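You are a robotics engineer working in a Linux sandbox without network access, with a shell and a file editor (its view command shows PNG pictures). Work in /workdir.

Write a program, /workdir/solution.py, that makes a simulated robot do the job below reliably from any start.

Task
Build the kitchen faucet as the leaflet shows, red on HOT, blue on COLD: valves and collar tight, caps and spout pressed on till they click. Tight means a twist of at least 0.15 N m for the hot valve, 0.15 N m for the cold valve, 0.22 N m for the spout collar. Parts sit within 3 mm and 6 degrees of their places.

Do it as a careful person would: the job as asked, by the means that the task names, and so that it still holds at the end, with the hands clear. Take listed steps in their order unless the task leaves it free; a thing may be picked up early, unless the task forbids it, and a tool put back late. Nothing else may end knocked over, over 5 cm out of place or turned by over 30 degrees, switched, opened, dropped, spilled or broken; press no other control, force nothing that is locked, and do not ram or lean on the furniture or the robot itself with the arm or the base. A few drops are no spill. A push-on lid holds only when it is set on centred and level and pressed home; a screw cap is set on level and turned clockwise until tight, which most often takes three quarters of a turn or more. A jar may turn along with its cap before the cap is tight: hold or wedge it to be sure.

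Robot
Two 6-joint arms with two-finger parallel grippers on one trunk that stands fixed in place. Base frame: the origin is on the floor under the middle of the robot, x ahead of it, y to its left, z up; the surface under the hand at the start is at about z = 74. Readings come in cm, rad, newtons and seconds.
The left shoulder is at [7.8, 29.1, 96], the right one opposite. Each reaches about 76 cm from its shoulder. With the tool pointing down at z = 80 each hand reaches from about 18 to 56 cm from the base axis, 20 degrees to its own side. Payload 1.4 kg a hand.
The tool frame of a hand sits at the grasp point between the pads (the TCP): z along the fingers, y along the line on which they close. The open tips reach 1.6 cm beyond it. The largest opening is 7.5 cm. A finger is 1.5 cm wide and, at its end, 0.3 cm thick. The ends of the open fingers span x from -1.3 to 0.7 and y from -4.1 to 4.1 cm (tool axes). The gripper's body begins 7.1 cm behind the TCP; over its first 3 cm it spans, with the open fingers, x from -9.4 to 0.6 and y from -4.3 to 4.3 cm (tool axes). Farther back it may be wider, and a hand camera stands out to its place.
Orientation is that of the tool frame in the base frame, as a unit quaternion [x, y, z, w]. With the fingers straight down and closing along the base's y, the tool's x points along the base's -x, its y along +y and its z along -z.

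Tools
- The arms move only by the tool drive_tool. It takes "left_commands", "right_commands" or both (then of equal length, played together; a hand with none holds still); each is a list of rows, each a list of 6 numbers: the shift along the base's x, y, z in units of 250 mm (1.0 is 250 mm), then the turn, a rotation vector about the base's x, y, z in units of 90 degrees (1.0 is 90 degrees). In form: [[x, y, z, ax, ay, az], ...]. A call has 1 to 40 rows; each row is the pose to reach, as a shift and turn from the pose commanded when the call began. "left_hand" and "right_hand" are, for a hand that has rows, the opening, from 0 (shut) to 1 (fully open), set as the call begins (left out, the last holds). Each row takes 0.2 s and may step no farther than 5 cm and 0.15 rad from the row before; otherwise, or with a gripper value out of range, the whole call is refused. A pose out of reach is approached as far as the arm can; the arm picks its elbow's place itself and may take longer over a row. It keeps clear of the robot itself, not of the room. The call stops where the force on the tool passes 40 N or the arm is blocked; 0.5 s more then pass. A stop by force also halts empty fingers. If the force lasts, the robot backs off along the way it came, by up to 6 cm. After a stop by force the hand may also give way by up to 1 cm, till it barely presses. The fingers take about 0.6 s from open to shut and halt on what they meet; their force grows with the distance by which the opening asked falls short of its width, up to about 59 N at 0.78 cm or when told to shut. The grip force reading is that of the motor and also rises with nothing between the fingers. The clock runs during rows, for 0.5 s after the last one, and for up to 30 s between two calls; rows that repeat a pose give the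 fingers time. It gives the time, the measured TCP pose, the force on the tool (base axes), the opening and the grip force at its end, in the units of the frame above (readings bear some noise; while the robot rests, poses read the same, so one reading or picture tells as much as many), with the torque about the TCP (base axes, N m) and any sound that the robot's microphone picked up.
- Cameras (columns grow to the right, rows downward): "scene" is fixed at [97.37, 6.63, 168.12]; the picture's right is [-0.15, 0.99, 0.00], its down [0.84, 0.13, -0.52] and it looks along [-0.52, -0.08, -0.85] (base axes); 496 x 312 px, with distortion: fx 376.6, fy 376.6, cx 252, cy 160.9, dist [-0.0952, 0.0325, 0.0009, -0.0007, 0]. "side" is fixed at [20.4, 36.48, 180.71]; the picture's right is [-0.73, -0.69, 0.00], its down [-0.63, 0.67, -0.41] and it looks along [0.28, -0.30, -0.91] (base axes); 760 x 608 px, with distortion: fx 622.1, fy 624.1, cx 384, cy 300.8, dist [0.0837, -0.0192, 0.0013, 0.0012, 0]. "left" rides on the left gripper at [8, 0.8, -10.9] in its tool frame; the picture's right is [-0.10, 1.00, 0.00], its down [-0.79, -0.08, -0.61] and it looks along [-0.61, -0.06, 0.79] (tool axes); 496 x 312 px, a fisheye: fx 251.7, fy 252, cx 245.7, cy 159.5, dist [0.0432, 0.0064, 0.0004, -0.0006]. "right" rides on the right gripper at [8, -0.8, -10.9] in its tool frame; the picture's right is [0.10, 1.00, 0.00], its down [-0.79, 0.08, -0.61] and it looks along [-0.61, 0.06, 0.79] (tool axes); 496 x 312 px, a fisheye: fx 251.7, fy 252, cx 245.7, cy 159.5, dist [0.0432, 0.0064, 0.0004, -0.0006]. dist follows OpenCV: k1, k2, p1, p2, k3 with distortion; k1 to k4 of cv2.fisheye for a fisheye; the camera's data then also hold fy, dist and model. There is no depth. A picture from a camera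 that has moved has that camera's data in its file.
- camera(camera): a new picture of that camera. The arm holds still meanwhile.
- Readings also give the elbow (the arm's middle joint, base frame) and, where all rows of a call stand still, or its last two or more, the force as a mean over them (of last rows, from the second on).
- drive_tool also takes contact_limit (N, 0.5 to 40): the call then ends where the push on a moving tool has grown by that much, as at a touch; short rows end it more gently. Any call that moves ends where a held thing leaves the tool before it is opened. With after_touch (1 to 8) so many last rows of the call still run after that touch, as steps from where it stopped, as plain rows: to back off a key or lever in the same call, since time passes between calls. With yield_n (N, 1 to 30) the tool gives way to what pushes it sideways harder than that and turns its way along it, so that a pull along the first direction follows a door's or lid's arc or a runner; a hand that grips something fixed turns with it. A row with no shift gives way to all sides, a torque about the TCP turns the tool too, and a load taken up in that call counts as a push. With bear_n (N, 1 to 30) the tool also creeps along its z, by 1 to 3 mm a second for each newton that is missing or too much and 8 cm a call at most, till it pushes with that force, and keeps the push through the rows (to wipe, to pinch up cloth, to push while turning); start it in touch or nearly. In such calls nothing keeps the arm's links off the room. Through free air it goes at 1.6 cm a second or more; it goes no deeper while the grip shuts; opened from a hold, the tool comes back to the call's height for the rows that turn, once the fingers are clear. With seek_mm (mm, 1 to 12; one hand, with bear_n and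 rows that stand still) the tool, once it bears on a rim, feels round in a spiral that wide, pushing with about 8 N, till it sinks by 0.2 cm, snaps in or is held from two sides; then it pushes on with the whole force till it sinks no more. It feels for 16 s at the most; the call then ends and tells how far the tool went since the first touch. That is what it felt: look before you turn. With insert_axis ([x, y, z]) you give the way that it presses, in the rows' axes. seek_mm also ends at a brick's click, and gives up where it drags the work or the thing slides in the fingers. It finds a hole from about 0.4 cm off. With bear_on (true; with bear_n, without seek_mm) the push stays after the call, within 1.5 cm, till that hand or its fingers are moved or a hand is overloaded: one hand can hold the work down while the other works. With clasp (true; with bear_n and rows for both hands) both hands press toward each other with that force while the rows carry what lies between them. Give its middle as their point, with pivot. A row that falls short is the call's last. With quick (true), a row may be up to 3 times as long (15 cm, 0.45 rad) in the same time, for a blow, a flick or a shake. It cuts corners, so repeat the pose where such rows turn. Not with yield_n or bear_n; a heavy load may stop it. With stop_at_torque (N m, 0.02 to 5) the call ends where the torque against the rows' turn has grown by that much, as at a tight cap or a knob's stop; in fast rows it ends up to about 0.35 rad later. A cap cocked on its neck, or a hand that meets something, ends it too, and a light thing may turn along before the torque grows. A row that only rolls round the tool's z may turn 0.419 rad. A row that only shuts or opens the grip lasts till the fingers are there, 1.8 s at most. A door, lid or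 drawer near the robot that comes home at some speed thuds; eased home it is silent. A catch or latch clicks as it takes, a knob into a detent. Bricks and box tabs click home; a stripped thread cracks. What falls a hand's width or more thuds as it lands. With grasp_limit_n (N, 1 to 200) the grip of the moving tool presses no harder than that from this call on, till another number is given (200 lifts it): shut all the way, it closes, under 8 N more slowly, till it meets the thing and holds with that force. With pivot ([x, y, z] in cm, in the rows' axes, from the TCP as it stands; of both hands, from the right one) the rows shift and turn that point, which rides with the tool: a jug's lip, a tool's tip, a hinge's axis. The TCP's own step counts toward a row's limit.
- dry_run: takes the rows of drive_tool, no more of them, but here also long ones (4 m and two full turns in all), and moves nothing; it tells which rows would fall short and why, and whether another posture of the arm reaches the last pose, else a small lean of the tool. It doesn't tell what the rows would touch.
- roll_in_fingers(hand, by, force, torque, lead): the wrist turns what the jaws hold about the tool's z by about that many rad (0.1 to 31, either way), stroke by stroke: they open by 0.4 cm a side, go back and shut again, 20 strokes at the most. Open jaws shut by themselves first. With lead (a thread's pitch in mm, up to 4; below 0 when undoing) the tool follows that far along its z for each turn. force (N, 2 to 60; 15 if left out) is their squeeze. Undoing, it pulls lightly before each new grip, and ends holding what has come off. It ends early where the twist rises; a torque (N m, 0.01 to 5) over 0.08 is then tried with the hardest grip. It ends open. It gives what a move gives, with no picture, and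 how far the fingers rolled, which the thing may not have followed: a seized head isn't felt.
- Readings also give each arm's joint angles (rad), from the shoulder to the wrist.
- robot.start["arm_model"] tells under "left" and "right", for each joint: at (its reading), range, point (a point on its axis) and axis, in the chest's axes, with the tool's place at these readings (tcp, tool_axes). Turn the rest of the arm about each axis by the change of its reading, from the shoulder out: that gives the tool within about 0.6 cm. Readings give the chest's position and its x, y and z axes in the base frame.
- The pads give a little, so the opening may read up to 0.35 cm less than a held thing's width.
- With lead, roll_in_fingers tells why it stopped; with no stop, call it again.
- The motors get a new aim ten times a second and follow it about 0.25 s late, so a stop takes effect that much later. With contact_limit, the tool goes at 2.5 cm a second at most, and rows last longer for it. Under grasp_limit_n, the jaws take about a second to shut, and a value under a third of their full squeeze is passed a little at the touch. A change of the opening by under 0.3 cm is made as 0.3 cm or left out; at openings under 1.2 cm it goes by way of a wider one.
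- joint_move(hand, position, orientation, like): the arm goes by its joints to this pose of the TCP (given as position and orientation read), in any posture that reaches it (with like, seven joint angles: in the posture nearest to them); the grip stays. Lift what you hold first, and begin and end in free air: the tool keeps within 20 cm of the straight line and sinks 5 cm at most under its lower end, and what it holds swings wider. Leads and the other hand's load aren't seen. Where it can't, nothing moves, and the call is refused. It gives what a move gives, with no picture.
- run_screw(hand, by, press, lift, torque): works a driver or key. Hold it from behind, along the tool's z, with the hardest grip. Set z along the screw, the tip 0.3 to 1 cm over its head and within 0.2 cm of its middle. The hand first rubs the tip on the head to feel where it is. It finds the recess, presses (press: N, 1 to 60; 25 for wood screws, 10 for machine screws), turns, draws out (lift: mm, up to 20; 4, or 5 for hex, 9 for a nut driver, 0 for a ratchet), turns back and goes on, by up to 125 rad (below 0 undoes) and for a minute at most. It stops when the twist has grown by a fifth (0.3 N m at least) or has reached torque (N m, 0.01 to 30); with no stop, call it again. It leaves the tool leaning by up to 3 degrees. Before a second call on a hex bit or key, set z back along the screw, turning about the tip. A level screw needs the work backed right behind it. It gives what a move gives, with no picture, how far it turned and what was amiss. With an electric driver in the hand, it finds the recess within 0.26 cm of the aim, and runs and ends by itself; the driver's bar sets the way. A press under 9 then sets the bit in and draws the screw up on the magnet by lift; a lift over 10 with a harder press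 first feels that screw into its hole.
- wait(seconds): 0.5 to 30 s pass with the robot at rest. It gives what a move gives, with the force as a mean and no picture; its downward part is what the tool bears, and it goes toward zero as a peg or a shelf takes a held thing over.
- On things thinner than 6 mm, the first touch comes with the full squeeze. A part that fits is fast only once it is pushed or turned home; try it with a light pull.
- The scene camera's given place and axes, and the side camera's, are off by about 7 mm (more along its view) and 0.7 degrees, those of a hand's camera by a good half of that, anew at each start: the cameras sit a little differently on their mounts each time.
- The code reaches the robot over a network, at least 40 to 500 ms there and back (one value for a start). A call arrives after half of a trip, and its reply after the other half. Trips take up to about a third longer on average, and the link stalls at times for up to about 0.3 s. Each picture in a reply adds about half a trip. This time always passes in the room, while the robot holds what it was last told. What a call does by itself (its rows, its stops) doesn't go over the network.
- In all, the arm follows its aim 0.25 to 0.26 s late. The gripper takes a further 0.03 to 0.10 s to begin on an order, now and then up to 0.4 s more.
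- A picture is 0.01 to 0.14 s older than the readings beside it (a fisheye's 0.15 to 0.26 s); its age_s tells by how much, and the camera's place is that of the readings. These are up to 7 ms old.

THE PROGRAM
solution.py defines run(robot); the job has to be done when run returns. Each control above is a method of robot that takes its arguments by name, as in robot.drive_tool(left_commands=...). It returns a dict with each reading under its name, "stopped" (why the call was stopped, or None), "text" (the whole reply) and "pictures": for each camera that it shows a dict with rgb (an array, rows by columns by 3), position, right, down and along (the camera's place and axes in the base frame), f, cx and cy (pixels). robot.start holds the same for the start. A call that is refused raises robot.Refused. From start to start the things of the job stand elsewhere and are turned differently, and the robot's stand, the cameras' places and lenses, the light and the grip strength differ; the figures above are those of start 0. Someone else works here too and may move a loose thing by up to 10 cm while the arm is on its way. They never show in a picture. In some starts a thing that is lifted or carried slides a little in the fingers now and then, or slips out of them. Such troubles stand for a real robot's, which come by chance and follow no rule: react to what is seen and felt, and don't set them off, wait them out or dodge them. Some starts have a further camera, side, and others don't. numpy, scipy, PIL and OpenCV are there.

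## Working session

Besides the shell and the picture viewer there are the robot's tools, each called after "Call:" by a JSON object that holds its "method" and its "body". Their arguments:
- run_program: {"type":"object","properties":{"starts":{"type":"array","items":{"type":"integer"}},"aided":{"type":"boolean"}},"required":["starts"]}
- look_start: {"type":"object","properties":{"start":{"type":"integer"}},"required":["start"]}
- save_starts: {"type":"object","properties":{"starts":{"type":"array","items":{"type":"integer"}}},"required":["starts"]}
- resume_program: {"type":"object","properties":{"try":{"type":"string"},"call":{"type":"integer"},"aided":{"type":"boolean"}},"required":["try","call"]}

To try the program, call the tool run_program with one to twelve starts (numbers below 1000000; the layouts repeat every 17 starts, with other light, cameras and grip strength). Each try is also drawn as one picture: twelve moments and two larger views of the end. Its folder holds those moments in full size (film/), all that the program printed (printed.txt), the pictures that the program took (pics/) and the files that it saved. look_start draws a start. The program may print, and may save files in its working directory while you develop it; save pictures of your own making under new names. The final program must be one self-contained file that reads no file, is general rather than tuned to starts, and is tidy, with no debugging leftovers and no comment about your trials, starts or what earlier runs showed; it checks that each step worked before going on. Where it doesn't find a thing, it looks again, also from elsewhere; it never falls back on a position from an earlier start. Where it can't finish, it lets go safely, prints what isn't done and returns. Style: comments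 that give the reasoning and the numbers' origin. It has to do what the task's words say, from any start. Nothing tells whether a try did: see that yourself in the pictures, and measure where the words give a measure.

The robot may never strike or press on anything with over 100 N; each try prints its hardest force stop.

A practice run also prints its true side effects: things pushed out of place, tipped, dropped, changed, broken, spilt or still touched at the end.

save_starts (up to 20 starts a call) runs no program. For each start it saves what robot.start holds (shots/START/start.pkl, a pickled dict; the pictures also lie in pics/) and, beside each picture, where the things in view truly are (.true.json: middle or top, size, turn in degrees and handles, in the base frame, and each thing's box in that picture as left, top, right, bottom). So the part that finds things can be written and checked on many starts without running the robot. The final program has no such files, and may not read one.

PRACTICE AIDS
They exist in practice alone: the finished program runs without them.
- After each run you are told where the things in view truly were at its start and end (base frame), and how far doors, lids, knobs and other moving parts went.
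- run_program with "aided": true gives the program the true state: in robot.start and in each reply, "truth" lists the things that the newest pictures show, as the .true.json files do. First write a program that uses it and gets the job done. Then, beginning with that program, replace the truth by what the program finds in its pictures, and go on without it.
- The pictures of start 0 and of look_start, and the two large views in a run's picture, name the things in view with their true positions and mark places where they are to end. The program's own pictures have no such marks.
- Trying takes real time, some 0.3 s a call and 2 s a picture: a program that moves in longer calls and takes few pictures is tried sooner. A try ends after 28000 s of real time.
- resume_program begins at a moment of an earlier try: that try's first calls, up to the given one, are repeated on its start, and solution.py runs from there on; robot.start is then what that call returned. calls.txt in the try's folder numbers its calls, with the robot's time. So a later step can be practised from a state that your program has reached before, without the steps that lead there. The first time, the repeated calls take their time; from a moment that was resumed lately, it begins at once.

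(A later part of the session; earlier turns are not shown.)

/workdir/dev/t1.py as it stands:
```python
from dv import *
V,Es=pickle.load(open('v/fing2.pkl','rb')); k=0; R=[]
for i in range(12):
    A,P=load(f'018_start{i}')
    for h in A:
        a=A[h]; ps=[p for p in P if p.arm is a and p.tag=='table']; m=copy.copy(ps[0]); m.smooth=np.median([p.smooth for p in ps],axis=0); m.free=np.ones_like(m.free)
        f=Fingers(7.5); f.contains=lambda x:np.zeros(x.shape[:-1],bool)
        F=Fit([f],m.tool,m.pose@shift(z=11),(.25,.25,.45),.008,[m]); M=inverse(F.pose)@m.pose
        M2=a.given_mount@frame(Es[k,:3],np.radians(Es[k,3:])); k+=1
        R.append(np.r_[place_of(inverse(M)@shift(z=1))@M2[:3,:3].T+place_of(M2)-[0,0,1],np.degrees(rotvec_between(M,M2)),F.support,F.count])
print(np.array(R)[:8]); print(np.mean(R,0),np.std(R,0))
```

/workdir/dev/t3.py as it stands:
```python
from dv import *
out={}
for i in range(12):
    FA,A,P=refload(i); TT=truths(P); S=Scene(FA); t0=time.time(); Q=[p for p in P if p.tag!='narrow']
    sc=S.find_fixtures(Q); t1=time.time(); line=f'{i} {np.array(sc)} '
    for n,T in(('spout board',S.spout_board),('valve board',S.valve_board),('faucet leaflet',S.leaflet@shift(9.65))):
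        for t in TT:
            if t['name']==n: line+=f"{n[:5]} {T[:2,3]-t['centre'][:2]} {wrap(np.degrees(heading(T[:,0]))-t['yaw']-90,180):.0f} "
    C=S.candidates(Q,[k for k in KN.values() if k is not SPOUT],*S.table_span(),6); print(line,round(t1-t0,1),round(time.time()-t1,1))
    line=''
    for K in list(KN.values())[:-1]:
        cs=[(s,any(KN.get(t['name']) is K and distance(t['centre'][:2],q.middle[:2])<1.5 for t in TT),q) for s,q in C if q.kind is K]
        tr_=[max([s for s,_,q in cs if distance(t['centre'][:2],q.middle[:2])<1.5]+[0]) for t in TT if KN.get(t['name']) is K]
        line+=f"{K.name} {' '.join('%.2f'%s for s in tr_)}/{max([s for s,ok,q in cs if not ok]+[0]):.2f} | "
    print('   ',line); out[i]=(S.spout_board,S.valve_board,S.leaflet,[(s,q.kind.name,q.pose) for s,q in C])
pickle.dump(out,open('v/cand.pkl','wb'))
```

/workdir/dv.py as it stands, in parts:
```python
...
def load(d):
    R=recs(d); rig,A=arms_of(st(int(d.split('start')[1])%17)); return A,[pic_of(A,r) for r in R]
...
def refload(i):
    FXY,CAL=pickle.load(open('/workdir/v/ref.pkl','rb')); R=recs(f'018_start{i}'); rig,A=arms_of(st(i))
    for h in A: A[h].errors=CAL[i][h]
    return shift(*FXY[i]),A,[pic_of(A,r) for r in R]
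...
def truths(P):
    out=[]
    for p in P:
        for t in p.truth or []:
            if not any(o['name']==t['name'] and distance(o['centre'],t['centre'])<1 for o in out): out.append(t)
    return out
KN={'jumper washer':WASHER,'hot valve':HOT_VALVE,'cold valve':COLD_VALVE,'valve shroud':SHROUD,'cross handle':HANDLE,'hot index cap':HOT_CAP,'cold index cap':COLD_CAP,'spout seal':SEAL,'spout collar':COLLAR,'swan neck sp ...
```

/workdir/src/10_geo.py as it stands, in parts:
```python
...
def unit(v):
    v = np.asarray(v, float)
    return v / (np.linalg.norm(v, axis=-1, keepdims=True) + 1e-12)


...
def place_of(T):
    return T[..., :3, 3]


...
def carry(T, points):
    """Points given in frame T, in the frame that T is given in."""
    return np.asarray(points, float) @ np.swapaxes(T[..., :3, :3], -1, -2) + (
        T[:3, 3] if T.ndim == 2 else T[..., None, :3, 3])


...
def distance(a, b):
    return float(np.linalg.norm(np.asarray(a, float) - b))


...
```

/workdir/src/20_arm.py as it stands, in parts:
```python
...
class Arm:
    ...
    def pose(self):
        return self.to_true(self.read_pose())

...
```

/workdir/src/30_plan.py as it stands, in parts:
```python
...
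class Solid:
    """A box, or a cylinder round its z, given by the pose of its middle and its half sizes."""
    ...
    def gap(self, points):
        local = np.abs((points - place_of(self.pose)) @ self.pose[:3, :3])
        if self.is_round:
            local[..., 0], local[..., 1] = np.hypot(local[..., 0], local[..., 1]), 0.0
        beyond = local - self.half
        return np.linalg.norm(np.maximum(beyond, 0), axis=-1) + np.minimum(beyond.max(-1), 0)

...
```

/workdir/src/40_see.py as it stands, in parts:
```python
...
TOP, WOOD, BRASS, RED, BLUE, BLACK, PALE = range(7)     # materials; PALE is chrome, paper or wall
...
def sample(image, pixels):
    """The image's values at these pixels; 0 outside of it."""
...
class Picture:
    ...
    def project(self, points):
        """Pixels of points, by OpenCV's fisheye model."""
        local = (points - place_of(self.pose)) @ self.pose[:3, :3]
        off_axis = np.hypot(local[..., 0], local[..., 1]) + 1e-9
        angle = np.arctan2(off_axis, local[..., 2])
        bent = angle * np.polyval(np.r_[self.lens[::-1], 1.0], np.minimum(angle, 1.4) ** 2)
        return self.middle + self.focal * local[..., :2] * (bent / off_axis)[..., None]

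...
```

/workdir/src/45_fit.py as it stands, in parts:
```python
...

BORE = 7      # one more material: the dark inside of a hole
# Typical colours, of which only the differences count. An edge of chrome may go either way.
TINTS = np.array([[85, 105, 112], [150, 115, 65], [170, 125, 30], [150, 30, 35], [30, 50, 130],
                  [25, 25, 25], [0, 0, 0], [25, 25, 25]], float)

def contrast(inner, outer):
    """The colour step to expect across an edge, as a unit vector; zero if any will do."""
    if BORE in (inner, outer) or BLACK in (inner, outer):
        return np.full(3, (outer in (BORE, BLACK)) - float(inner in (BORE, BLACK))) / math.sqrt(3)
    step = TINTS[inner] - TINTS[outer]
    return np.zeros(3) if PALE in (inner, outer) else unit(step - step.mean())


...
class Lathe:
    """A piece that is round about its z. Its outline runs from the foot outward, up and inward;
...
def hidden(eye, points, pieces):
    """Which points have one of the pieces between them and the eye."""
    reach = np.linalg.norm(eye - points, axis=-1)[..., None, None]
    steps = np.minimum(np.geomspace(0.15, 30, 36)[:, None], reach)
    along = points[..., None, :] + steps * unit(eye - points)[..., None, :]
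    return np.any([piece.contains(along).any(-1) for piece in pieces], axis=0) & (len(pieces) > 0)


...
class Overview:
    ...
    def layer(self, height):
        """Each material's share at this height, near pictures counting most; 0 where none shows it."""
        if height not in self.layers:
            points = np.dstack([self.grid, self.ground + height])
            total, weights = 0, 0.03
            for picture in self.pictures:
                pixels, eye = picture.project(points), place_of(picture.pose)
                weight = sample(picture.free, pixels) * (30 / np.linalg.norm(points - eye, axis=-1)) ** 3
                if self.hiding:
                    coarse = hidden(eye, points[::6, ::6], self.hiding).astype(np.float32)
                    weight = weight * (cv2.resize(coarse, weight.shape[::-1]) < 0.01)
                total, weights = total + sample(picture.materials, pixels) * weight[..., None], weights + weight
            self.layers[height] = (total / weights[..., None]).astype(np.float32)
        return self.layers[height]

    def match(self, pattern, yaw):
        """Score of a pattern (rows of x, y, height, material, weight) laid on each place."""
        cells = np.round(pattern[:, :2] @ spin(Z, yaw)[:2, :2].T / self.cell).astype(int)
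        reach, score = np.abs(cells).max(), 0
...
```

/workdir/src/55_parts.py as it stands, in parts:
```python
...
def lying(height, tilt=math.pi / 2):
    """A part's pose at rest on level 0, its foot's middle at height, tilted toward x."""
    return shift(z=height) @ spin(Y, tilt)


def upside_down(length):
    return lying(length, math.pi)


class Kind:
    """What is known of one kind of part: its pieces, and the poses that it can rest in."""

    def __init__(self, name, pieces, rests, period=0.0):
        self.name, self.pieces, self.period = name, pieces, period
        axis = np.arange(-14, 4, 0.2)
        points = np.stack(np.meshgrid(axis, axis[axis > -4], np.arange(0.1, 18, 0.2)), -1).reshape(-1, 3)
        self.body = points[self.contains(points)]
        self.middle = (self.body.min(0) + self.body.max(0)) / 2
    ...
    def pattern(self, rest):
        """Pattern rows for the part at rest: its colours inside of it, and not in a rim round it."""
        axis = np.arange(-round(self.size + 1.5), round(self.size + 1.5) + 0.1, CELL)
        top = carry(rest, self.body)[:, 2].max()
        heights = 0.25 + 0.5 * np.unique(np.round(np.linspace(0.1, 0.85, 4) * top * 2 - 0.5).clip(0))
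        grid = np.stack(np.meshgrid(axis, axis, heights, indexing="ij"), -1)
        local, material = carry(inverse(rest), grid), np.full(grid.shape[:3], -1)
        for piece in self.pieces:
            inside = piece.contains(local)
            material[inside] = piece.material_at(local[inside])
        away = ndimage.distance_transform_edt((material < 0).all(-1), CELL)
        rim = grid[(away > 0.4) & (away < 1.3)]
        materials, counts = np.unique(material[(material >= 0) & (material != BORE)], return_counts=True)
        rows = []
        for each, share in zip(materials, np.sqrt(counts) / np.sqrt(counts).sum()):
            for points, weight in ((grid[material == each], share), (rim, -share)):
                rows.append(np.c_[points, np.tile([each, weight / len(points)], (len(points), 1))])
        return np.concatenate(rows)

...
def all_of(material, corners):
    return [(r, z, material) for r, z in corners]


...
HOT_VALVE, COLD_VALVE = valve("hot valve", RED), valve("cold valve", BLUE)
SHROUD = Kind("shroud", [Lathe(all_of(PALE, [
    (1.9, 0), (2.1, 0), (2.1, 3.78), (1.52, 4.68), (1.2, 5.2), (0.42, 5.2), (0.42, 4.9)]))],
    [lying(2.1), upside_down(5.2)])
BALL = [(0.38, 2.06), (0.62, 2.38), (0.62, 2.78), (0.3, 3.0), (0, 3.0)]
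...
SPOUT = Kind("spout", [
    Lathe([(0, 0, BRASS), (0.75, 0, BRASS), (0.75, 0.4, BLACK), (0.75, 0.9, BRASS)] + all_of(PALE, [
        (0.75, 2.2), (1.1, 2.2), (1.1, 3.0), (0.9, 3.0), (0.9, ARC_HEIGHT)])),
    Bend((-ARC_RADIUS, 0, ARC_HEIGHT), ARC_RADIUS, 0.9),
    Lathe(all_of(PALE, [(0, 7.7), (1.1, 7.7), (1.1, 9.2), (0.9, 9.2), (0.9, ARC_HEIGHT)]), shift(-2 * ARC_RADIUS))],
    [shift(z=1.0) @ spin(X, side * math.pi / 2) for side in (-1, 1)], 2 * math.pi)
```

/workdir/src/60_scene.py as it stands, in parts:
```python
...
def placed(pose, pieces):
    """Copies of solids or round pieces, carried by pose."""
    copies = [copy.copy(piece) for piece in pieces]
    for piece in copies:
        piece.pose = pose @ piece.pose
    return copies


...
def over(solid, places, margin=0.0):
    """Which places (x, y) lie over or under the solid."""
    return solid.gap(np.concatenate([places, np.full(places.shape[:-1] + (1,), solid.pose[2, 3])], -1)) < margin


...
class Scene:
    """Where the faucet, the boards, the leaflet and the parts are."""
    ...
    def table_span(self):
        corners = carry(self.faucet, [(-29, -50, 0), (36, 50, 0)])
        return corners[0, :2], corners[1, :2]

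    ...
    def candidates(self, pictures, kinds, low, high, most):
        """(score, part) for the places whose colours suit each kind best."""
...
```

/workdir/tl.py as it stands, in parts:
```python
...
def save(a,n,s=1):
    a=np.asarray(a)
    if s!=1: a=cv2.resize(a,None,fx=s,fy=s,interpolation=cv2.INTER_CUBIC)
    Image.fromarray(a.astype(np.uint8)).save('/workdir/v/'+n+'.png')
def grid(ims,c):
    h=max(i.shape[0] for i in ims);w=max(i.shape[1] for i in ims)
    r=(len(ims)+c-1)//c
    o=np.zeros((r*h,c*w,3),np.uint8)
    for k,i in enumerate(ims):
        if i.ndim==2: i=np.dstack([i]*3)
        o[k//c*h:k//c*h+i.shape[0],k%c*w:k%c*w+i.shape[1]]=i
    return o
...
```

```bash
cd /workdir; sed -i 's/rim = grid\[(away > 0.4) \& (away < 1.3)\]/rim = grid[(away > 0.4) \& (away < 1.3)].reshape(-1, 3)/' src/55_parts.py; time python3 - < dev/t3.py
```

```text
0 [-inf -inf -inf] spout [-34.7 -16.8] 78 valve [-32. -79.] -90 fauce [-49.91 -59.5 ] -39  9.7 21.8
    washer 0.31 0.00/0.32 | hot valve 0.46/0.64 | cold valve 0.52/0.64 | shroud 0.33 0.44/0.52 | handle 0.55 0.59/0.45 | hot cap 0.71/0.00 | cold cap 0.76/0.15 | seal 0.72/0.23 | collar 0.48/0.48 | 
1 [-inf -inf -inf] spout [-23.5 -18. ] 87 valve [-32. -79.] -90 fauce [-46.81 -54.4 ] -22  9.3 19.4
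    washer 0.00 0.23/0.28 | hot valve 0.48/0.64 | cold valve 0.35/0.64 | shroud 0.47 0.00/0.55 | handle 0.49 0.53/0.45 | hot cap 0.49/0.27 | cold cap 0.60/0.18 | seal 0.46/0.18 | collar 0.00/0.61 | 
2 [-inf -inf -inf] spout [-31.5 -19. ] -85 valve [-32. -79.] -90 fauce [-48.71 -63.9 ] -42  9.6 21.1
    washer 0.27 0.26/0.35 | hot valve 0.43/0.61 | cold valve 0.48/0.61 | shroud 0.45 0.36/0.50 | handle 0.71 0.66/0.39 | hot cap 0.89/0.16 | cold cap 0.86/0.22 | seal 0.67/0.31 | collar 0.50/0.46 | 
3 [-inf -inf -inf] spout [-34. -24.] 69 valve [-32. -79.] -90 fauce [-48.71 -63.9 ] -37  8.7 18.6
    washer 0.23 0.28/0.38 | hot valve 0.57/0.71 | cold valve 0.53/0.71 | shroud 0.46 0.41/0.51 | handle 0.50 0.00/0.45 | hot cap 0.84/0.34 | cold cap 0.82/0.21 | seal 0.67/0.22 | collar 0.50/0.48 | 
4 [-inf -inf -inf] spout [-23.8 -16.5] 75 valve [-39.1 -79.4] -75 fauce [-50.21 -62.8 ] -36  9.8 20.4
    washer 0.23 0.28/0.27 | hot valve 0.00/0.48 | cold valve 0.26/0.48 | shroud 0.34 0.45/0.57 | handle 0.54 0.55/0.46 | hot cap 0.76/0.00 | cold cap 0.70/0.00 | seal 0.66/0.14 | collar 0.57/0.56 | 
5 [-inf -inf -inf] spout [-40.7 -20.5] 54 valve [-32.  -79.2] 83 fauce [-45.21 -63.9 ] -49  7.8 16.7
    washer 0.21 0.00/0.29 | hot valve 0.43/0.62 | cold valve 0.47/0.62 | shroud 0.00 0.33/0.52 | handle 0.00 0.39/0.53 | hot cap 0.65/0.28 | cold cap 0.69/0.24 | seal 0.24/0.25 | collar 0.49/0.56 | 
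6 [-inf -inf -inf] spout [-15.5 -21.3] 89 valve [-30.3 -78.2] -84 fauce [-45.71 -60.1 ] -50  9.7 20.9
    washer 0.20 0.28/0.35 | hot valve 0.28/0.63 | cold valve 0.49/0.63 | shroud 0.44 0.39/0.59 | handle 0.51 0.59/0.49 | hot cap 0.76/0.00 | cold cap 0.79/0.00 | seal 0.48/0.12 | collar 0.45/0.60 | 
7 [-inf -inf -inf] spout [-36.2 -18.9] -90 valve [-32. -79.] -90 fauce [-48.31 -71.3 ] -29  9.7 21.2
    washer 0.32 0.28/0.46 | hot valve 0.48/0.74 | cold valve 0.58/0.74 | shroud 0.00 0.47/0.55 | handle 0.64 0.51/0.49 | hot cap 0.84/0.31 | cold cap 0.79/0.35 | seal 0.63/0.27 | collar 0.54/0.50 | 
8 [-inf -inf -inf] spout [-37.1 -20.8] -89 valve [-32. -79.] -90 fauce [-48.31 -69.2 ] -37  9.9 20.6
    washer 0.32 0.00/0.33 | hot valve 0.00/0.65 | cold valve 0.51/0.65 | shroud 0.46 0.43/0.61 | handle 0.00 0.50/0.42 | hot cap 0.85/0.13 | cold cap 0.81/0.19 | seal 0.78/0.28 | collar 0.63/0.45 | 
9 [-inf -inf -inf] spout [-28.2 -18.5] -75 valve [-29.4 -83.6] -70 fauce [-49.01 -70.2 ] -42  8.9 18.9
    washer 0.25 0.28/0.33 | hot valve 0.60/0.54 | cold valve 0.49/0.60 | shroud 0.00 0.37/0.51 | handle 0.55 0.46/0.44 | hot cap 0.63/0.26 | cold cap 0.72/0.34 | seal 0.74/0.26 | collar 0.51/0.50 | 
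10 [-inf -inf -inf] spout [-37.1 -23. ] 86 valve [-31.2 -77.5] -79 fauce [-49.61 -64.7 ] -32  10.0 21.2
    washer 0.00 0.21/0.38 | hot valve 0.00/0.65 | cold valve 0.50/0.65 | shroud 0.38 0.42/0.55 | handle 0.50 0.47/0.45 | hot cap 0.83/0.09 | cold cap 0.82/0.10 | seal 0.53/0.19 | collar 0.51/0.55 | 
11 [-inf -inf -inf] spout [-37.3 -22.7] 80 valve [-37.4 -81.3] -83 fauce [-49.21 -61.7 ] -35  9.1 21.4
    washer 0.25 0.00/0.26 | hot valve 0.48/0.56 | cold valve 0.00/0.56 | shroud 0.37 0.35/0.53 | handle 0.52 0.44/0.47 | hot cap 0.69/0.29 | cold cap 0.76/0.12 | seal 0.22/0.21 | collar 0.49/0.52 | 
real	6m0.045s
user	5m47.112s
sys	0m8.261s
```

```bash
cd /workdir; python3 - <<'E'
s=open('src/60_scene.py').read()
s=s.replace('''    return solid.gap(np.concatenate([places, np.full(places.shape[:-1] + (1,), solid.pose[2, 3])], -1)) < margin
''','''    column = Solid(solid.pose, (*solid.half[:2], 1000), solid.is_round)
    return column.gap(np.concatenate([places, 0 * places[..., :1]], -1)) < margin
''')
open('src/60_scene.py','w').write(s)
s=open('src/55_parts.py').read()
s=s.replace('''        top = carry(rest, self.body)[:, 2].max()
        heights = 0.25 + 0.5 * np.unique(np.round(np.linspace(0.1, 0.85, 4) * top * 2 - 0.5).clip(0))
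''','''        heights = PATTERN_HEIGHTS[PATTERN_HEIGHTS < carry(rest, self.body)[:, 2].max()]
''').replace("class Kind:","PATTERN_HEIGHTS = np.array([0.25, 0.45, 1.1, 2.0, 3.0, 4.5])\n\n\nclass Kind:")
open('src/55_parts.py','w').write(s)
s=open('src/45_fit.py').read()
a=s.index("            points = np.dstack([self.grid, self.ground + height])"); b=s.index("            self.layers[height] = ")
s=s[:a]+'''            points = np.dstack([self.grid, self.ground + height])
            total, weights = np.zeros(points.shape[:2] + (PALE + 1,), np.float32), np.full(points.shape[:2], 0.03)
            for picture in self.pictures:
                # Weights change slowly, so every fourth cell will do for them.
                eye, few = place_of(picture.pose), points[2::4, 2::4]
                coarse = (30 / np.linalg.norm(few - eye, axis=-1)) ** 3 * (sample(picture.plain, picture.project(few)) > 0)
                coarse[coarse > 0] *= ~hidden(eye, few[coarse > 0], self.hiding)
                weight = cv2.resize(cv2.erode(coarse, np.ones((2, 2))), points.shape[1::-1])
                seen = weight > 0.1
                pixels = np.full(points.shape[:2] + (2,), -9.0)
                pixels[seen] = picture.project(points[seen])
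                weight = (weight * sample(picture.free, pixels)).astype(np.float32)
                total += sample(picture.materials, pixels) * weight[..., None]
                weights += weight
'''+s[b:]
s=s.replace('''(sample(picture.plain, picture.project(few)) > 0)
''','''sample(np.ones_like(picture.free), picture.project(few))
''').replace("cv2.resize(cv2.erode(coarse, np.ones((2, 2))), points.shape[1::-1])","cv2.resize(coarse, points.shape[1::-1])")
open('src/45_fit.py','w').write(s)
E
sed -i "s/Q=\[p for p in P if p.tag!='narrow'\]/Q=[p for p in P if p.tag!='narrow']/; s/for i in range(12):/for i in eval(sys.argv[1]):/; s/open('v\/cand.pkl','wb')/open(f'v\/cand{i%2}.pkl','wb')/" dev/t3.py
(OMP_NUM_THREADS=1 python3 - "range(0,12,2)" < dev/t3.py > /tmp/a.txt 2>&1 &  OMP_NUM_THREADS=1 python3 - "range(1,12,2)" < dev/t3.py > /tmp/b.txt 2>&1; wait); cat /tmp/a.txt /tmp/b.txt
```

```text
0 [0.86 0.9  0.92] spout [-0.2  0.2] 0 valve [-0.25  0.  ] 0 fauce [-0.4   0.03] 0  10.1 17.1
    washer 0.35 0.24/0.32 | hot valve 0.47/0.46 | cold valve 0.51/0.47 | shroud 0.00 0.40/0.47 | handle 0.46 0.50/0.44 | hot cap 0.71/0.00 | cold cap 0.77/0.14 | seal 0.70/0.18 | collar 0.42/0.48 | 
2 [0.92 0.94 0.96] spout [0.   0.25] -1 valve [ 0.   -0.25] 0 fauce [-0.46  0.14] 0  10.3 15.8
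    washer 0.27 0.30/0.31 | hot valve 0.42/0.49 | cold valve 0.48/0.49 | shroud 0.41 0.00/0.51 | handle 0.63 0.59/0.43 | hot cap 0.88/0.15 | cold cap 0.85/0.19 | seal 0.67/0.34 | collar 0.46/0.54 | 
4 [0.88 0.85 0.89] spout [-0.05  0.25] 0 valve [-0.35  0.1 ] 0 fauce [-0.47  0.23] 0  10.3 16.9
    washer 0.23 0.30/0.30 | hot valve 0.31/0.46 | cold valve 0.29/0.46 | shroud 0.00 0.00/0.56 | handle 0.48 0.48/0.48 | hot cap 0.77/0.00 | cold cap 0.67/0.00 | seal 0.66/0.14 | collar 0.53/0.58 | 
6 [0.89 0.89 0.96] spout [-0.25  0.2 ] -1 valve [-0.05 -0.2 ] 0 fauce [-0.58 -0.06] -0  10.0 15.3
    washer 0.25 0.32/0.34 | hot valve 0.27/0.45 | cold valve 0.47/0.44 | shroud 0.42 0.00/0.58 | handle 0.44 0.51/0.49 | hot cap 0.81/0.00 | cold cap 0.81/0.00 | seal 0.49/0.12 | collar 0.00/0.60 | 
8 [0.91 0.94 0.96] spout [-0.1  0.2] 1 valve [-0.25  0.  ] 0 fauce [-0.31  0.33] 0  8.6 15.5
    washer 0.34 0.27/0.35 | hot valve 0.35/0.50 | cold valve 0.50/0.50 | shroud 0.00 0.00/0.60 | handle 0.00 0.45/0.41 | hot cap 0.85/0.12 | cold cap 0.84/0.20 | seal 0.78/0.28 | collar 0.61/0.50 | 
10 [0.9  0.77 0.97] spout [-0.35  0.25] -1 valve [-0.2  0. ] 2 fauce [-0.17  0.07] 1  9.3 15.4
    washer 0.16 0.25/0.38 | hot valve 0.36/0.45 | cold valve 0.48/0.45 | shroud 0.00 0.00/0.53 | handle 0.43 0.00/0.49 | hot cap 0.83/0.12 | cold cap 0.81/0.00 | seal 0.59/0.17 | collar 0.47/0.58 | 
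1 [0.83 0.9  0.93] spout [0.25 0.25] 0 valve [-0.25  0.  ] 0 fauce [-0.25  0.15] 0  9.0 15.8
    washer 0.15 0.23/0.27 | hot valve 0.48/0.46 | cold valve 0.35/0.46 | shroud 0.42 0.00/0.61 | handle 0.45 0.47/0.43 | hot cap 0.51/0.30 | cold cap 0.62/0.20 | seal 0.41/0.43 | collar 0.00/0.65 | 
3 [0.9  0.95 0.98] spout [-0.5  0. ] 0 valve [-0.25  0.  ] 0 fauce [-0.46  0.13] 0  10.4 16.2
    washer 0.26 0.34/0.36 | hot valve 0.55/0.51 | cold valve 0.52/0.50 | shroud 0.43 0.00/0.61 | handle 0.43 0.00/0.46 | hot cap 0.84/0.32 | cold cap 0.83/0.17 | seal 0.66/0.22 | collar 0.35/0.64 | 
5 [0.81 0.78 0.9 ] spout [-0.7  0.5] 0 valve [-0.25 -0.2 ] -1 fauce [-0.04  0.14] -1  8.4 14.1
    washer 0.21 0.00/0.37 | hot valve 0.49/0.41 | cold valve 0.44/0.41 | shroud 0.00 0.28/0.54 | handle 0.00 0.35/0.50 | hot cap 0.65/0.34 | cold cap 0.57/0.22 | seal 0.29/0.20 | collar 0.46/0.56 | 
7 [0.92 0.9  0.96] spout [-0.2   0.35] 0 valve [0. 0.] 0 fauce [-0.2  -0.03] 1  9.7 15.4
    washer 0.32 0.34/0.32 | hot valve 0.49/0.46 | cold valve 0.56/0.46 | shroud 0.00 0.44/0.56 | handle 0.52 0.44/0.43 | hot cap 0.82/0.27 | cold cap 0.79/0.33 | seal 0.63/0.20 | collar 0.53/0.60 | 
9 [0.85 0.79 0.87] spout [-0.2   0.25] 0 valve [-0.15 -0.1 ] -1 fauce [-0.27  0.34] 2  8.2 14.4
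    washer 0.25 0.40/0.34 | hot valve 0.52/0.44 | cold valve 0.53/0.44 | shroud 0.00 0.00/0.48 | handle 0.50 0.40/0.41 | hot cap 0.64/0.37 | cold cap 0.74/0.41 | seal 0.74/0.26 | collar 0.49/0.50 | 
11 [0.91 0.87 0.97] spout [-0.3  0.3] -1 valve [-0.4  -0.05] 1 fauce [-0.24  0.33] -0  9.8 15.3
    washer 0.25 0.20/0.32 | hot valve 0.47/0.45 | cold valve 0.14/0.45 | shroud 0.00 0.00/0.47 | handle 0.45 0.39/0.44 | hot cap 0.68/0.28 | cold cap 0.79/0.14 | seal 0.25/0.20 | collar 0.44/0.53 | 
```

```bash
cd /workdir; python3 - <<'E'
s=open('src/55_parts.py').read()
s=s.replace('''SHROUD = Kind("shroud", [Lathe(all_of(PALE, [
    (1.9, 0), (2.1, 0), (2.1, 3.78),''','''SHROUD = Kind("shroud", [Lathe(all_of(MIRROR, [(1.9, 0), (2.1, 0)]) + all_of(PALE, [
    (2.1, 3.78),''')
s=s.replace('''        materials, counts = np.unique(material[(material >= 0) & (material != BORE)], return_counts=True)
''','''        material[material == MIRROR] = -1 if abs(rest[2, 2]) > 0.9 else PALE
        materials, counts = np.unique(material[(material >= 0) & (material != BORE)], return_counts=True)
''').replace('''            for points, weight in ((grid[material == each], share), (rim, -share)):
''','''            mine = grid[material == each]
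            for points, weight in ((mine, share), (rim[np.isin(rim[:, 2], mine[:, 2])], -share)):
''').replace('''[lying(2.1), upside_down(5.2)]''','[lying(2.1), upside_down(5.2)]')
open('src/55_parts.py','w').write(s)
s=open('src/45_fit.py').read()
s=s.replace('''BORE = 7      # one more material: the dark inside of a hole
''','''BORE, MIRROR = 7, 8      # two more: the dark inside of a hole, and chrome that shows the table when upright
''').replace("[25, 25, 25], [0, 0, 0], [25, 25, 25]], float)","[25, 25, 25]], float)").replace('''    step = TINTS[inner] - TINTS[outer]
    return np.zeros(3) if PALE in (inner, outer) else unit(step - step.mean())
''','''    if max(inner, outer) >= PALE:
        return np.zeros(3)
    step = TINTS[inner] - TINTS[outer]
    return unit(step - step.mean())
''')
open('src/45_fit.py','w').write(s)
E
cat > dev/t4.py <<'E'
from dv import *
FX={}
for k in(0,1): FX.update(pickle.load(open(f'v/cand{k}.pkl','rb')))
out=[]
for i in eval(sys.argv[1]):
    FA,A,P=refload(i); TT=truths(P); S=Scene(FA); Q=[p for p in P if p.tag!='narrow']; S.spout_board,S.valve_board,S.leaflet=FX[i][:3]
    C=S.candidates(Q,[k for k in KN.values() if k is not SPOUT],*S.table_span(),6); hid=placed(FA,FAUCET_SOLIDS[:2])
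    for s,q in C:
        K=q.kind; pts=carry(q.pose,K.body[::max(1,len(K.body)//40)])
        val=[(sample(p.free,p.project(pts))*~hidden(place_of(p.pose),pts,hid)).mean()**2/distance(place_of(p.pose),q.middle) for p in Q]
        F=[q.fit([Q[k]],(.5,.5,.15),(.03,.03,.15),hid) for k in np.argsort(val)[::-1][:3]]
        m=np.median([place_of(f.pivot) for f in F],0); t=min(TT,key=lambda t:distance(t['centre'][:2],m[:2]) if t['name'] in KN else 99); d=distance(t['centre'][:2],m[:2])
        out.append((i,K.name,int(round(np.degrees(math.acos(q.pose[2,2])))),s,np.mean([f.support for f in F]),np.mean([f.count for f in F]),KN[t['name']].name,t['tilt'],d,1/max(val),m,q.pose))
pickle.dump(out,open(f'v/ff{i%2}.pkl','wb'))
E
cat > dev/par.sh <<'E'
(OMP_NUM_THREADS=1 python3 - "range(0,${2:-12},2)" < dev/$1.py > /tmp/a.txt 2>&1 &  OMP_NUM_THREADS=1 python3 - "range(1,${2:-12},2)" < dev/$1.py > /tmp/b.txt 2>&1; wait); cat /tmp/a.txt /tmp/b.txt
E
time sh dev/par.sh t4
cat > dev/t5.py <<'E'
from dv import *
O=sum([pickle.load(open(f'v/ff{k}.pkl','rb')) for k in(0,1)],[]); ims=[]
for K in ('washer','hot valve','cold valve','shroud','handle','collar','seal','hot cap'):
    im=np.full((400,400,3),255,np.uint8)
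    for v in range(0,400,40): im[v]=230; im[:,v]=230
    for i,k,tilt,s,sup,n,tk,tt,d,rng,m,pose in O:
        if k!=K: continue
        ok=tk==k and d<1 and abs(tilt-tt)<45; col=(0,160,0) if ok else (255,160,0) if tk==k and d<3 else (255,0,0) if d<3 else (0,0,255)
        c=(int(s*400),int(400-sup*400))
        if tilt<10: cv2.circle(im,c,3,col,-1 if ok else 1)
        elif tilt<150: cv2.rectangle(im,(c[0]-3,c[1]-2),(c[0]+3,c[1]+2),col,-1 if ok else 1)
        else: cv2.drawMarker(im,c,col,1,6)
    cv2.putText(im,K,(3,14),0,.5,(0,0,0)); ims.append(im)
save(grid(ims,4),'g1')
E
python3 - < dev/t5.py
```

```text
real	2m11.709s
user	4m15.414s
sys	0m1.263s
```

View /workdir/v/g1.png

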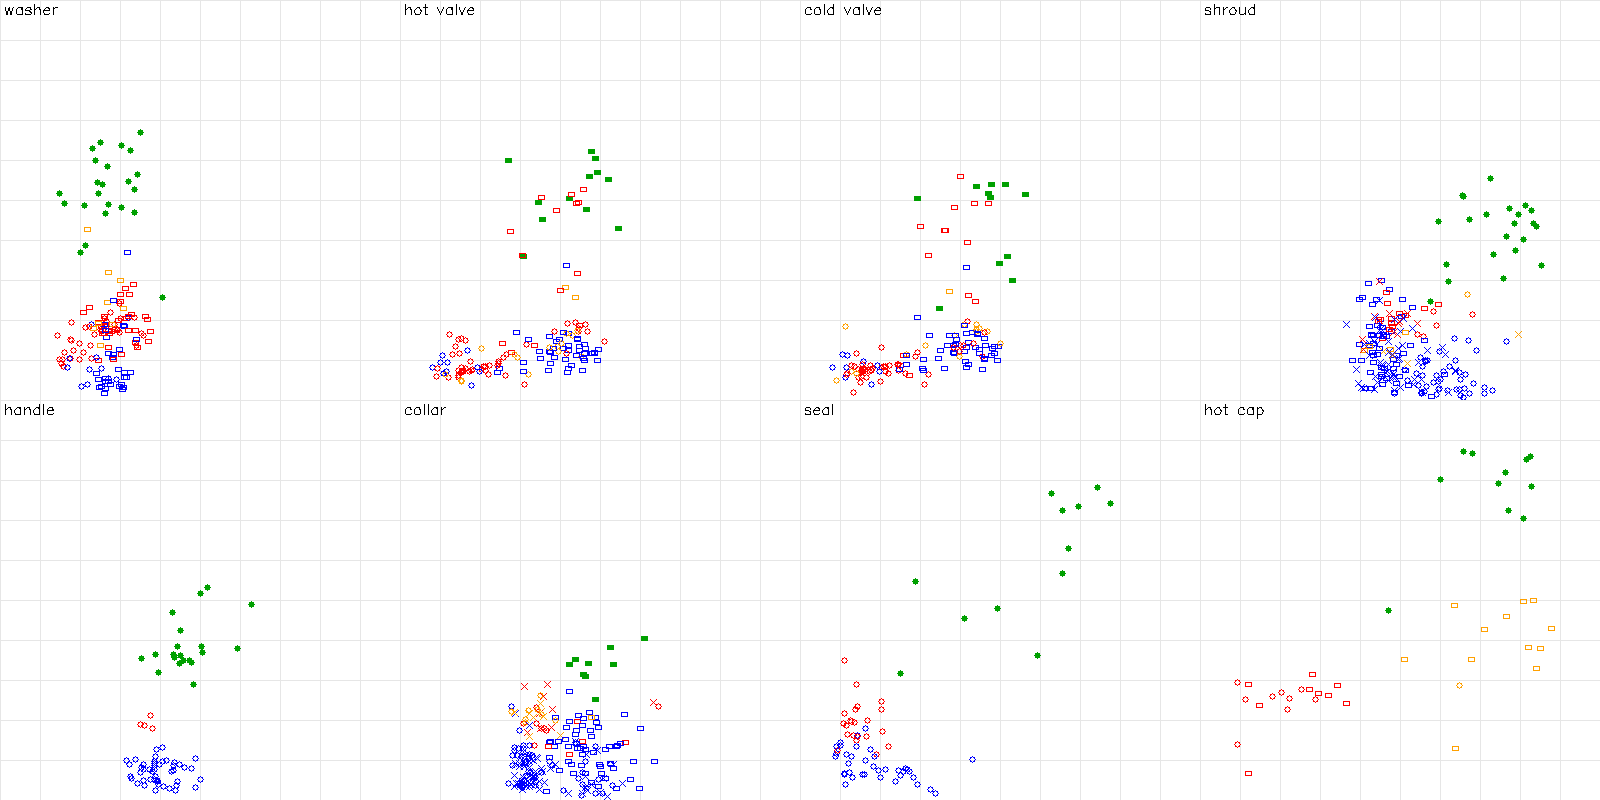

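```bash
cd /workdir
cat dev/x.py | cut -c1-260
```

```text
import pickle
np.set_printoptions(precision=2,suppress=True,linewidth=160)
FAU=shift(38.49,5.01,0); HOT=FAU@shift(0,10.15); COLD=FAU@shift(0,-10.15)
class XRig(Rig):
    n=0
    def call(s,name,**k):
        r=Rig.call(s,name,**k); s.n+=1
        if r.get('truth'): s.truth=r['truth']
        return r
def lying(c,yaw,L):
    T=shift(*c)@spin(Z,math.radians(yaw))@spin(Y,math.pi/2)@spin(Z,math.pi); return T@shift(z=-L/2)
def tpose(t):
    c=t['centre']; L=t['size'][2]
    if t['tilt']>60: return lying(c,t['yaw'],L)
    return shift(c[0],c[1],t['foot_top_z'][0])@spin(Z,math.radians(t['yaw']))
class XB:
    def __init__(s,robot):
        s.rig=XRig(robot); s.rig.truth=robot.start.get('truth'); s.L=Arm(s.rig,'left'); s.R=Arm(s.rig,'right')
        s.L.errors[:6]=[-1.29,-0.01,0.33,0.31,-2.68,-1.11]; s.R.errors[:6]=[0.51,-0.03,0.53,-0.39,1.51,1.03]
        if not s.rig.truth: s.rig.call('camera',camera='side')
    def find(s,name,near=None):
        L=[t for t in s.rig.truth if t['name']==name]
        if not L: return None
        return L[0] if near is None else min(L,key=lambda t:distance(t['centre'][:2],near[:2]))
    def solids(s,skip=None):
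        o=[block(FAU,5,15,74,77.1),block(FAU,3,13,74,78.6),drum(HOT,1.6,74,80.3),drum(COLD,1.6,74,80.3),drum(FAU,.9,74,80.7),block(shift(40,63,0),60,10,0,200)]
        for t in s.rig.truth:
            if skip is not None and t['name']==skip['name'] and distance(t['centre'],skip['centre'])<1: continue
            n=t['name']; z=t['size']; T=tpose(t)
            if 'leaflet' in n: o.append(block(shift(*t['centre'])@spin(Z,math.radians(t['yaw']))@spin(X,-math.atan2(19.3,26.5)),21,.5,-16.5,16.5))
            elif 'board' in n or 'swan' in n: o.append(block(T,z[0]/2,z[1]/2,0,z[2] if 'swan' in n else 1.0))
            else: o.append(drum(T,z[1]/2,0,z[2]))
        return o
    def go(s,a,T,skip=None,load=None,**k):
        ok=a.drive(route(a,a.pose,T,s.solids(skip),load),step=3.5,turn=.14,**k)
        if not ok: print('GO FAIL',a.rig.readings['stopped'],[l for l in a.rig.readings['text'].split('\n') if 'reach' in l])
    def rep(s,a,tag,name=None):
        r=s.rig.readings; p=place_of(a.pose); t=s.find(name,p) if name else None; h=a.name
        extra=[l for l in r['text'].split('\n') if not l.startswith(('clock','left_','right_','chest','left joints','right joints','stops so'))]
        print(f'[{s.rig.n}] {tag}:',p,'F',r[h+'_force'],'T',r[h+'_ft_torque'],'w',r[h+'_gripper_width'],r[h+'_grasp_force'],'|',t and (t['centre'],t['yaw'],t['tilt']),*extra)
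    def snap(s,cam,tag=''):
        r=s.rig.call('camera',camera=cam)
        rec=dict(cam=cam,tag=tag,n=s.rig.n,pic=r['pictures'][cam],r={k:v for k,v in s.rig.readings.items() if k not in('pictures','text')},truth=r.get('truth'))
        pickle.dump(rec,open(f'snap{s.rig.n:04d}_{cam}.pkl','wb'))
    def plan(s,a,t,goal,h,pad,w,tilts,azs=None,pref=0,gaz=None):
        P=tpose(t); azs=np.radians(np.arange(0,360,10) if azs is None else azs); tl=np.radians(tilts)
        G=shift(z=h)@pointing(azs[None,:],tl[:,None]+0*azs[None,:])@shift(-pad[0],0,-pad[1]); S=s.solids(t)
        c1=sum(strain(a,raised(P@G,z),w,S) for z in(0,3,6))
        if t['tilt']>60: c1=c1+20*(P@G)[...,2,1]**2
        c2=sum(strain(a,raised(goal@G,z),w,S) for z in(0,4,8))
        c=c1.min(1)+c2.min(1)+.5*(tl-math.radians(pref))**2; k=np.argmin(c); i=np.argmin(c1[k]+.01*solve_joints(a.side,P@G[k])[0][:,5]**2); j=np.argmin(c2[k]+.01*solve_joints(a.side,goal@G[k])[0][:,5]**2)
        print('plan',t['name'],'tilt',tilts[k],'az',round(math.degrees(azs[i])),round(math.degrees(azs[j])),'cost',round(c1[k,i],2),round(c2[k,j],2))
        return P@G[k,i],goal@G[k,j]
    def pick(s,a,t,T,w,force=30,shut=0):
        s.go(a,raised(T,6),opening=w); s.snap(a.name,'pre'); t2=s.find(t['name'],t['centre'])
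        if distance(t2['centre'],t['centre'])>.5: print('MOVED',t2); return False
        a.drive(raised(T,1)); a.settle(raised(T,1)); a.nudge([0,0,-1]); s.rep(a,'at',t['name'])
        a.hold_still(6,opening=shut,grasp_limit_n=force); s.rep(a,'shut',t['name']); s.snap(a.name,'shut')
        a.nudge([0,0,6]); s.rep(a,'up',t['name']); return True
    def servo(s,a,name,goal,off=(0,0)):
        for i in range(4):
            t=s.find(name,place_of(a.pose)); e=goal[:2,3]+off-t['centre'][:2]
            if np.linalg.norm(e)<.08 or np.linalg.norm(e)>1.5: break
            a.nudge(np.r_[e*.8,0])
    def seek(s,a,mm=4,n=8): a.hold_still(3,bear_n=n,seek_mm=mm,insert_axis=[0,0,-1])
    def park(s,a): s.go(a,shift(27,32*a.side,101)@pointing(0,.15))
def twist(b,a,name,c,h,w,tilt,az0,span,n,torque,force=60,pad=(0,1.0),**k):
    T=lambda az,z=h: c@shift(z=z)@pointing(az,tilt)@shift(-pad[0],0,-pad[1])
    for i in range(n):
        a.drive([T(z) for z in np.linspace(az0-span,az0,8)[1:]] if i else T(az0),opening=w); a.settle(T(az0),.1)
        a.hold_still(5,opening=0,grasp_limit_n=force); b.rep(a,'grip',name)
        ok=a.drive([T(z) for z in np.linspace(az0,az0-span,12)[1:]],stop_at_torque=torque,**k); b.rep(a,'turn',name)
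        a.hold_still(3,opening=w)
        if not ok: break
def put(b,a,n,src,goal,z,h,pad,w,force,tilts=np.arange(-30,41,5),azs=None,pref=0,off=(0,0),shut=0):
    for tr in range(2):
        t=b.find(n,src); T,T2=b.plan(a,t,goal@shift(z=z),h,pad,w,tilts,azs,pref)
        if b.pick(a,t,T,w,force,shut): break
    t=b.find(n,place_of(a.pose)); b.go(a,raised(T2,4),skip=t,load=np.array([[0,0,pad[1]+h-1,2.]])); a.drive(raised(T2,.6)); a.settle(raised(T2,.6)); b.rep(a,'over',n)
    b.servo(a,n,goal,off); b.rep(a,'servo',n); b.snap(a.name,'over')
def down(b,a,n,steps,d=.5,F=8):
    for i in range(steps):
        a.nudge([0,0,-d],step=.15); b.rep(a,'down',n)
        if a.reading('force')[2]>F: break
def leave(b,a,n,w):
    b.snap(a.name,'in'); a.aim=a.read_pose(); a.hold_still(2,opening=w); b.rep(a,'open',n); a.nudge([0,0,5]); b.snap(a.name,'off'); b.rep(a,'off',n)
def tol(b,a,n,goal,offs,depth=1.2,seek=5,F=8,base=(0,0)):
    T0=a.pose
    for off in offs:
        a.drive(T0); a.settle(T0); b.servo(a,n,goal,np.add(off,base)); t0=b.find(n,place_of(a.pose)); z0=t0['centre'][2]
        a.nudge([0,0,-depth],step=.15); t=b.find(n,place_of(a.pose)); s=f"{b.rig.n} off {np.array(t0['centre'][:2])-goal[:2,3]-base} plain: sank {z0-t['centre'][2]:.1f} at {np.array(t['centre'][:2])-goal[:2,3]} tilt {t['tilt']} F {a.reading('force')}"
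        if z0-t['centre'][2]<depth-.35 and seek:
            c=b.rig.readings['clock']; b.seek(a,seek,F); t=b.find(n,place_of(a.pose)); s+=f" | seek {b.rig.readings['clock']-c:.0f}s sank {z0-t['centre'][2]:.1f} at {np.array(t['centre'][:2])-goal[:2,3]} tilt {t['tilt']} F {a.reading('force')} {[l for l in b.r
        print(s); a.nudge([0,0,T0[2,3]-a.to_true(a.aim)[2,3]+.5],step=.5); 
        if a.width<.2: print('lost'); return
        a.aim=a.read_pose()
    a.drive(T0); a.settle(T0); b.servo(a,n,goal,base)

def screw(b,a,n,c,h,w,az0,tilt=.25,span=2.09,N=14):
    T=lambda az,z=0: c@shift(z=h+z)@pointing(az,tilt)@shift(0,0,-1)
    tot=0
    for i in range(N):
        a.drive([T(z) for z in np.linspace(az0-span,az0,8)[1:]] if i else T(az0),opening=w)
        a.hold_still(1,opening=0,grasp_limit_n=60); y0=b.find(n)['yaw']
        ok=a.drive([T(z,-.35) for z in np.linspace(az0,az0-span,20)[1:]],stop_at_torque=.4); t=b.find(n); tot+=(y0-t['yaw']+30)%360-30
        print(b.rig.n,tot,t['centre'],a.reading('ft_torque'),a.reading('force'),a.width,b.rig.readings['stopped'] or '')
        if not ok:
            for k in range(3): a.nudge([0,0,0],[0,0,-.05],rest=2); print('  ',b.find(n)['yaw'],a.reading('ft_torque'),a.width,b.rig.readings.get('sound',''))
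            a.aim=a.read_pose()
        a.hold_still(1,opening=w)
        if not ok: break
    a.nudge([0,0,8])
```

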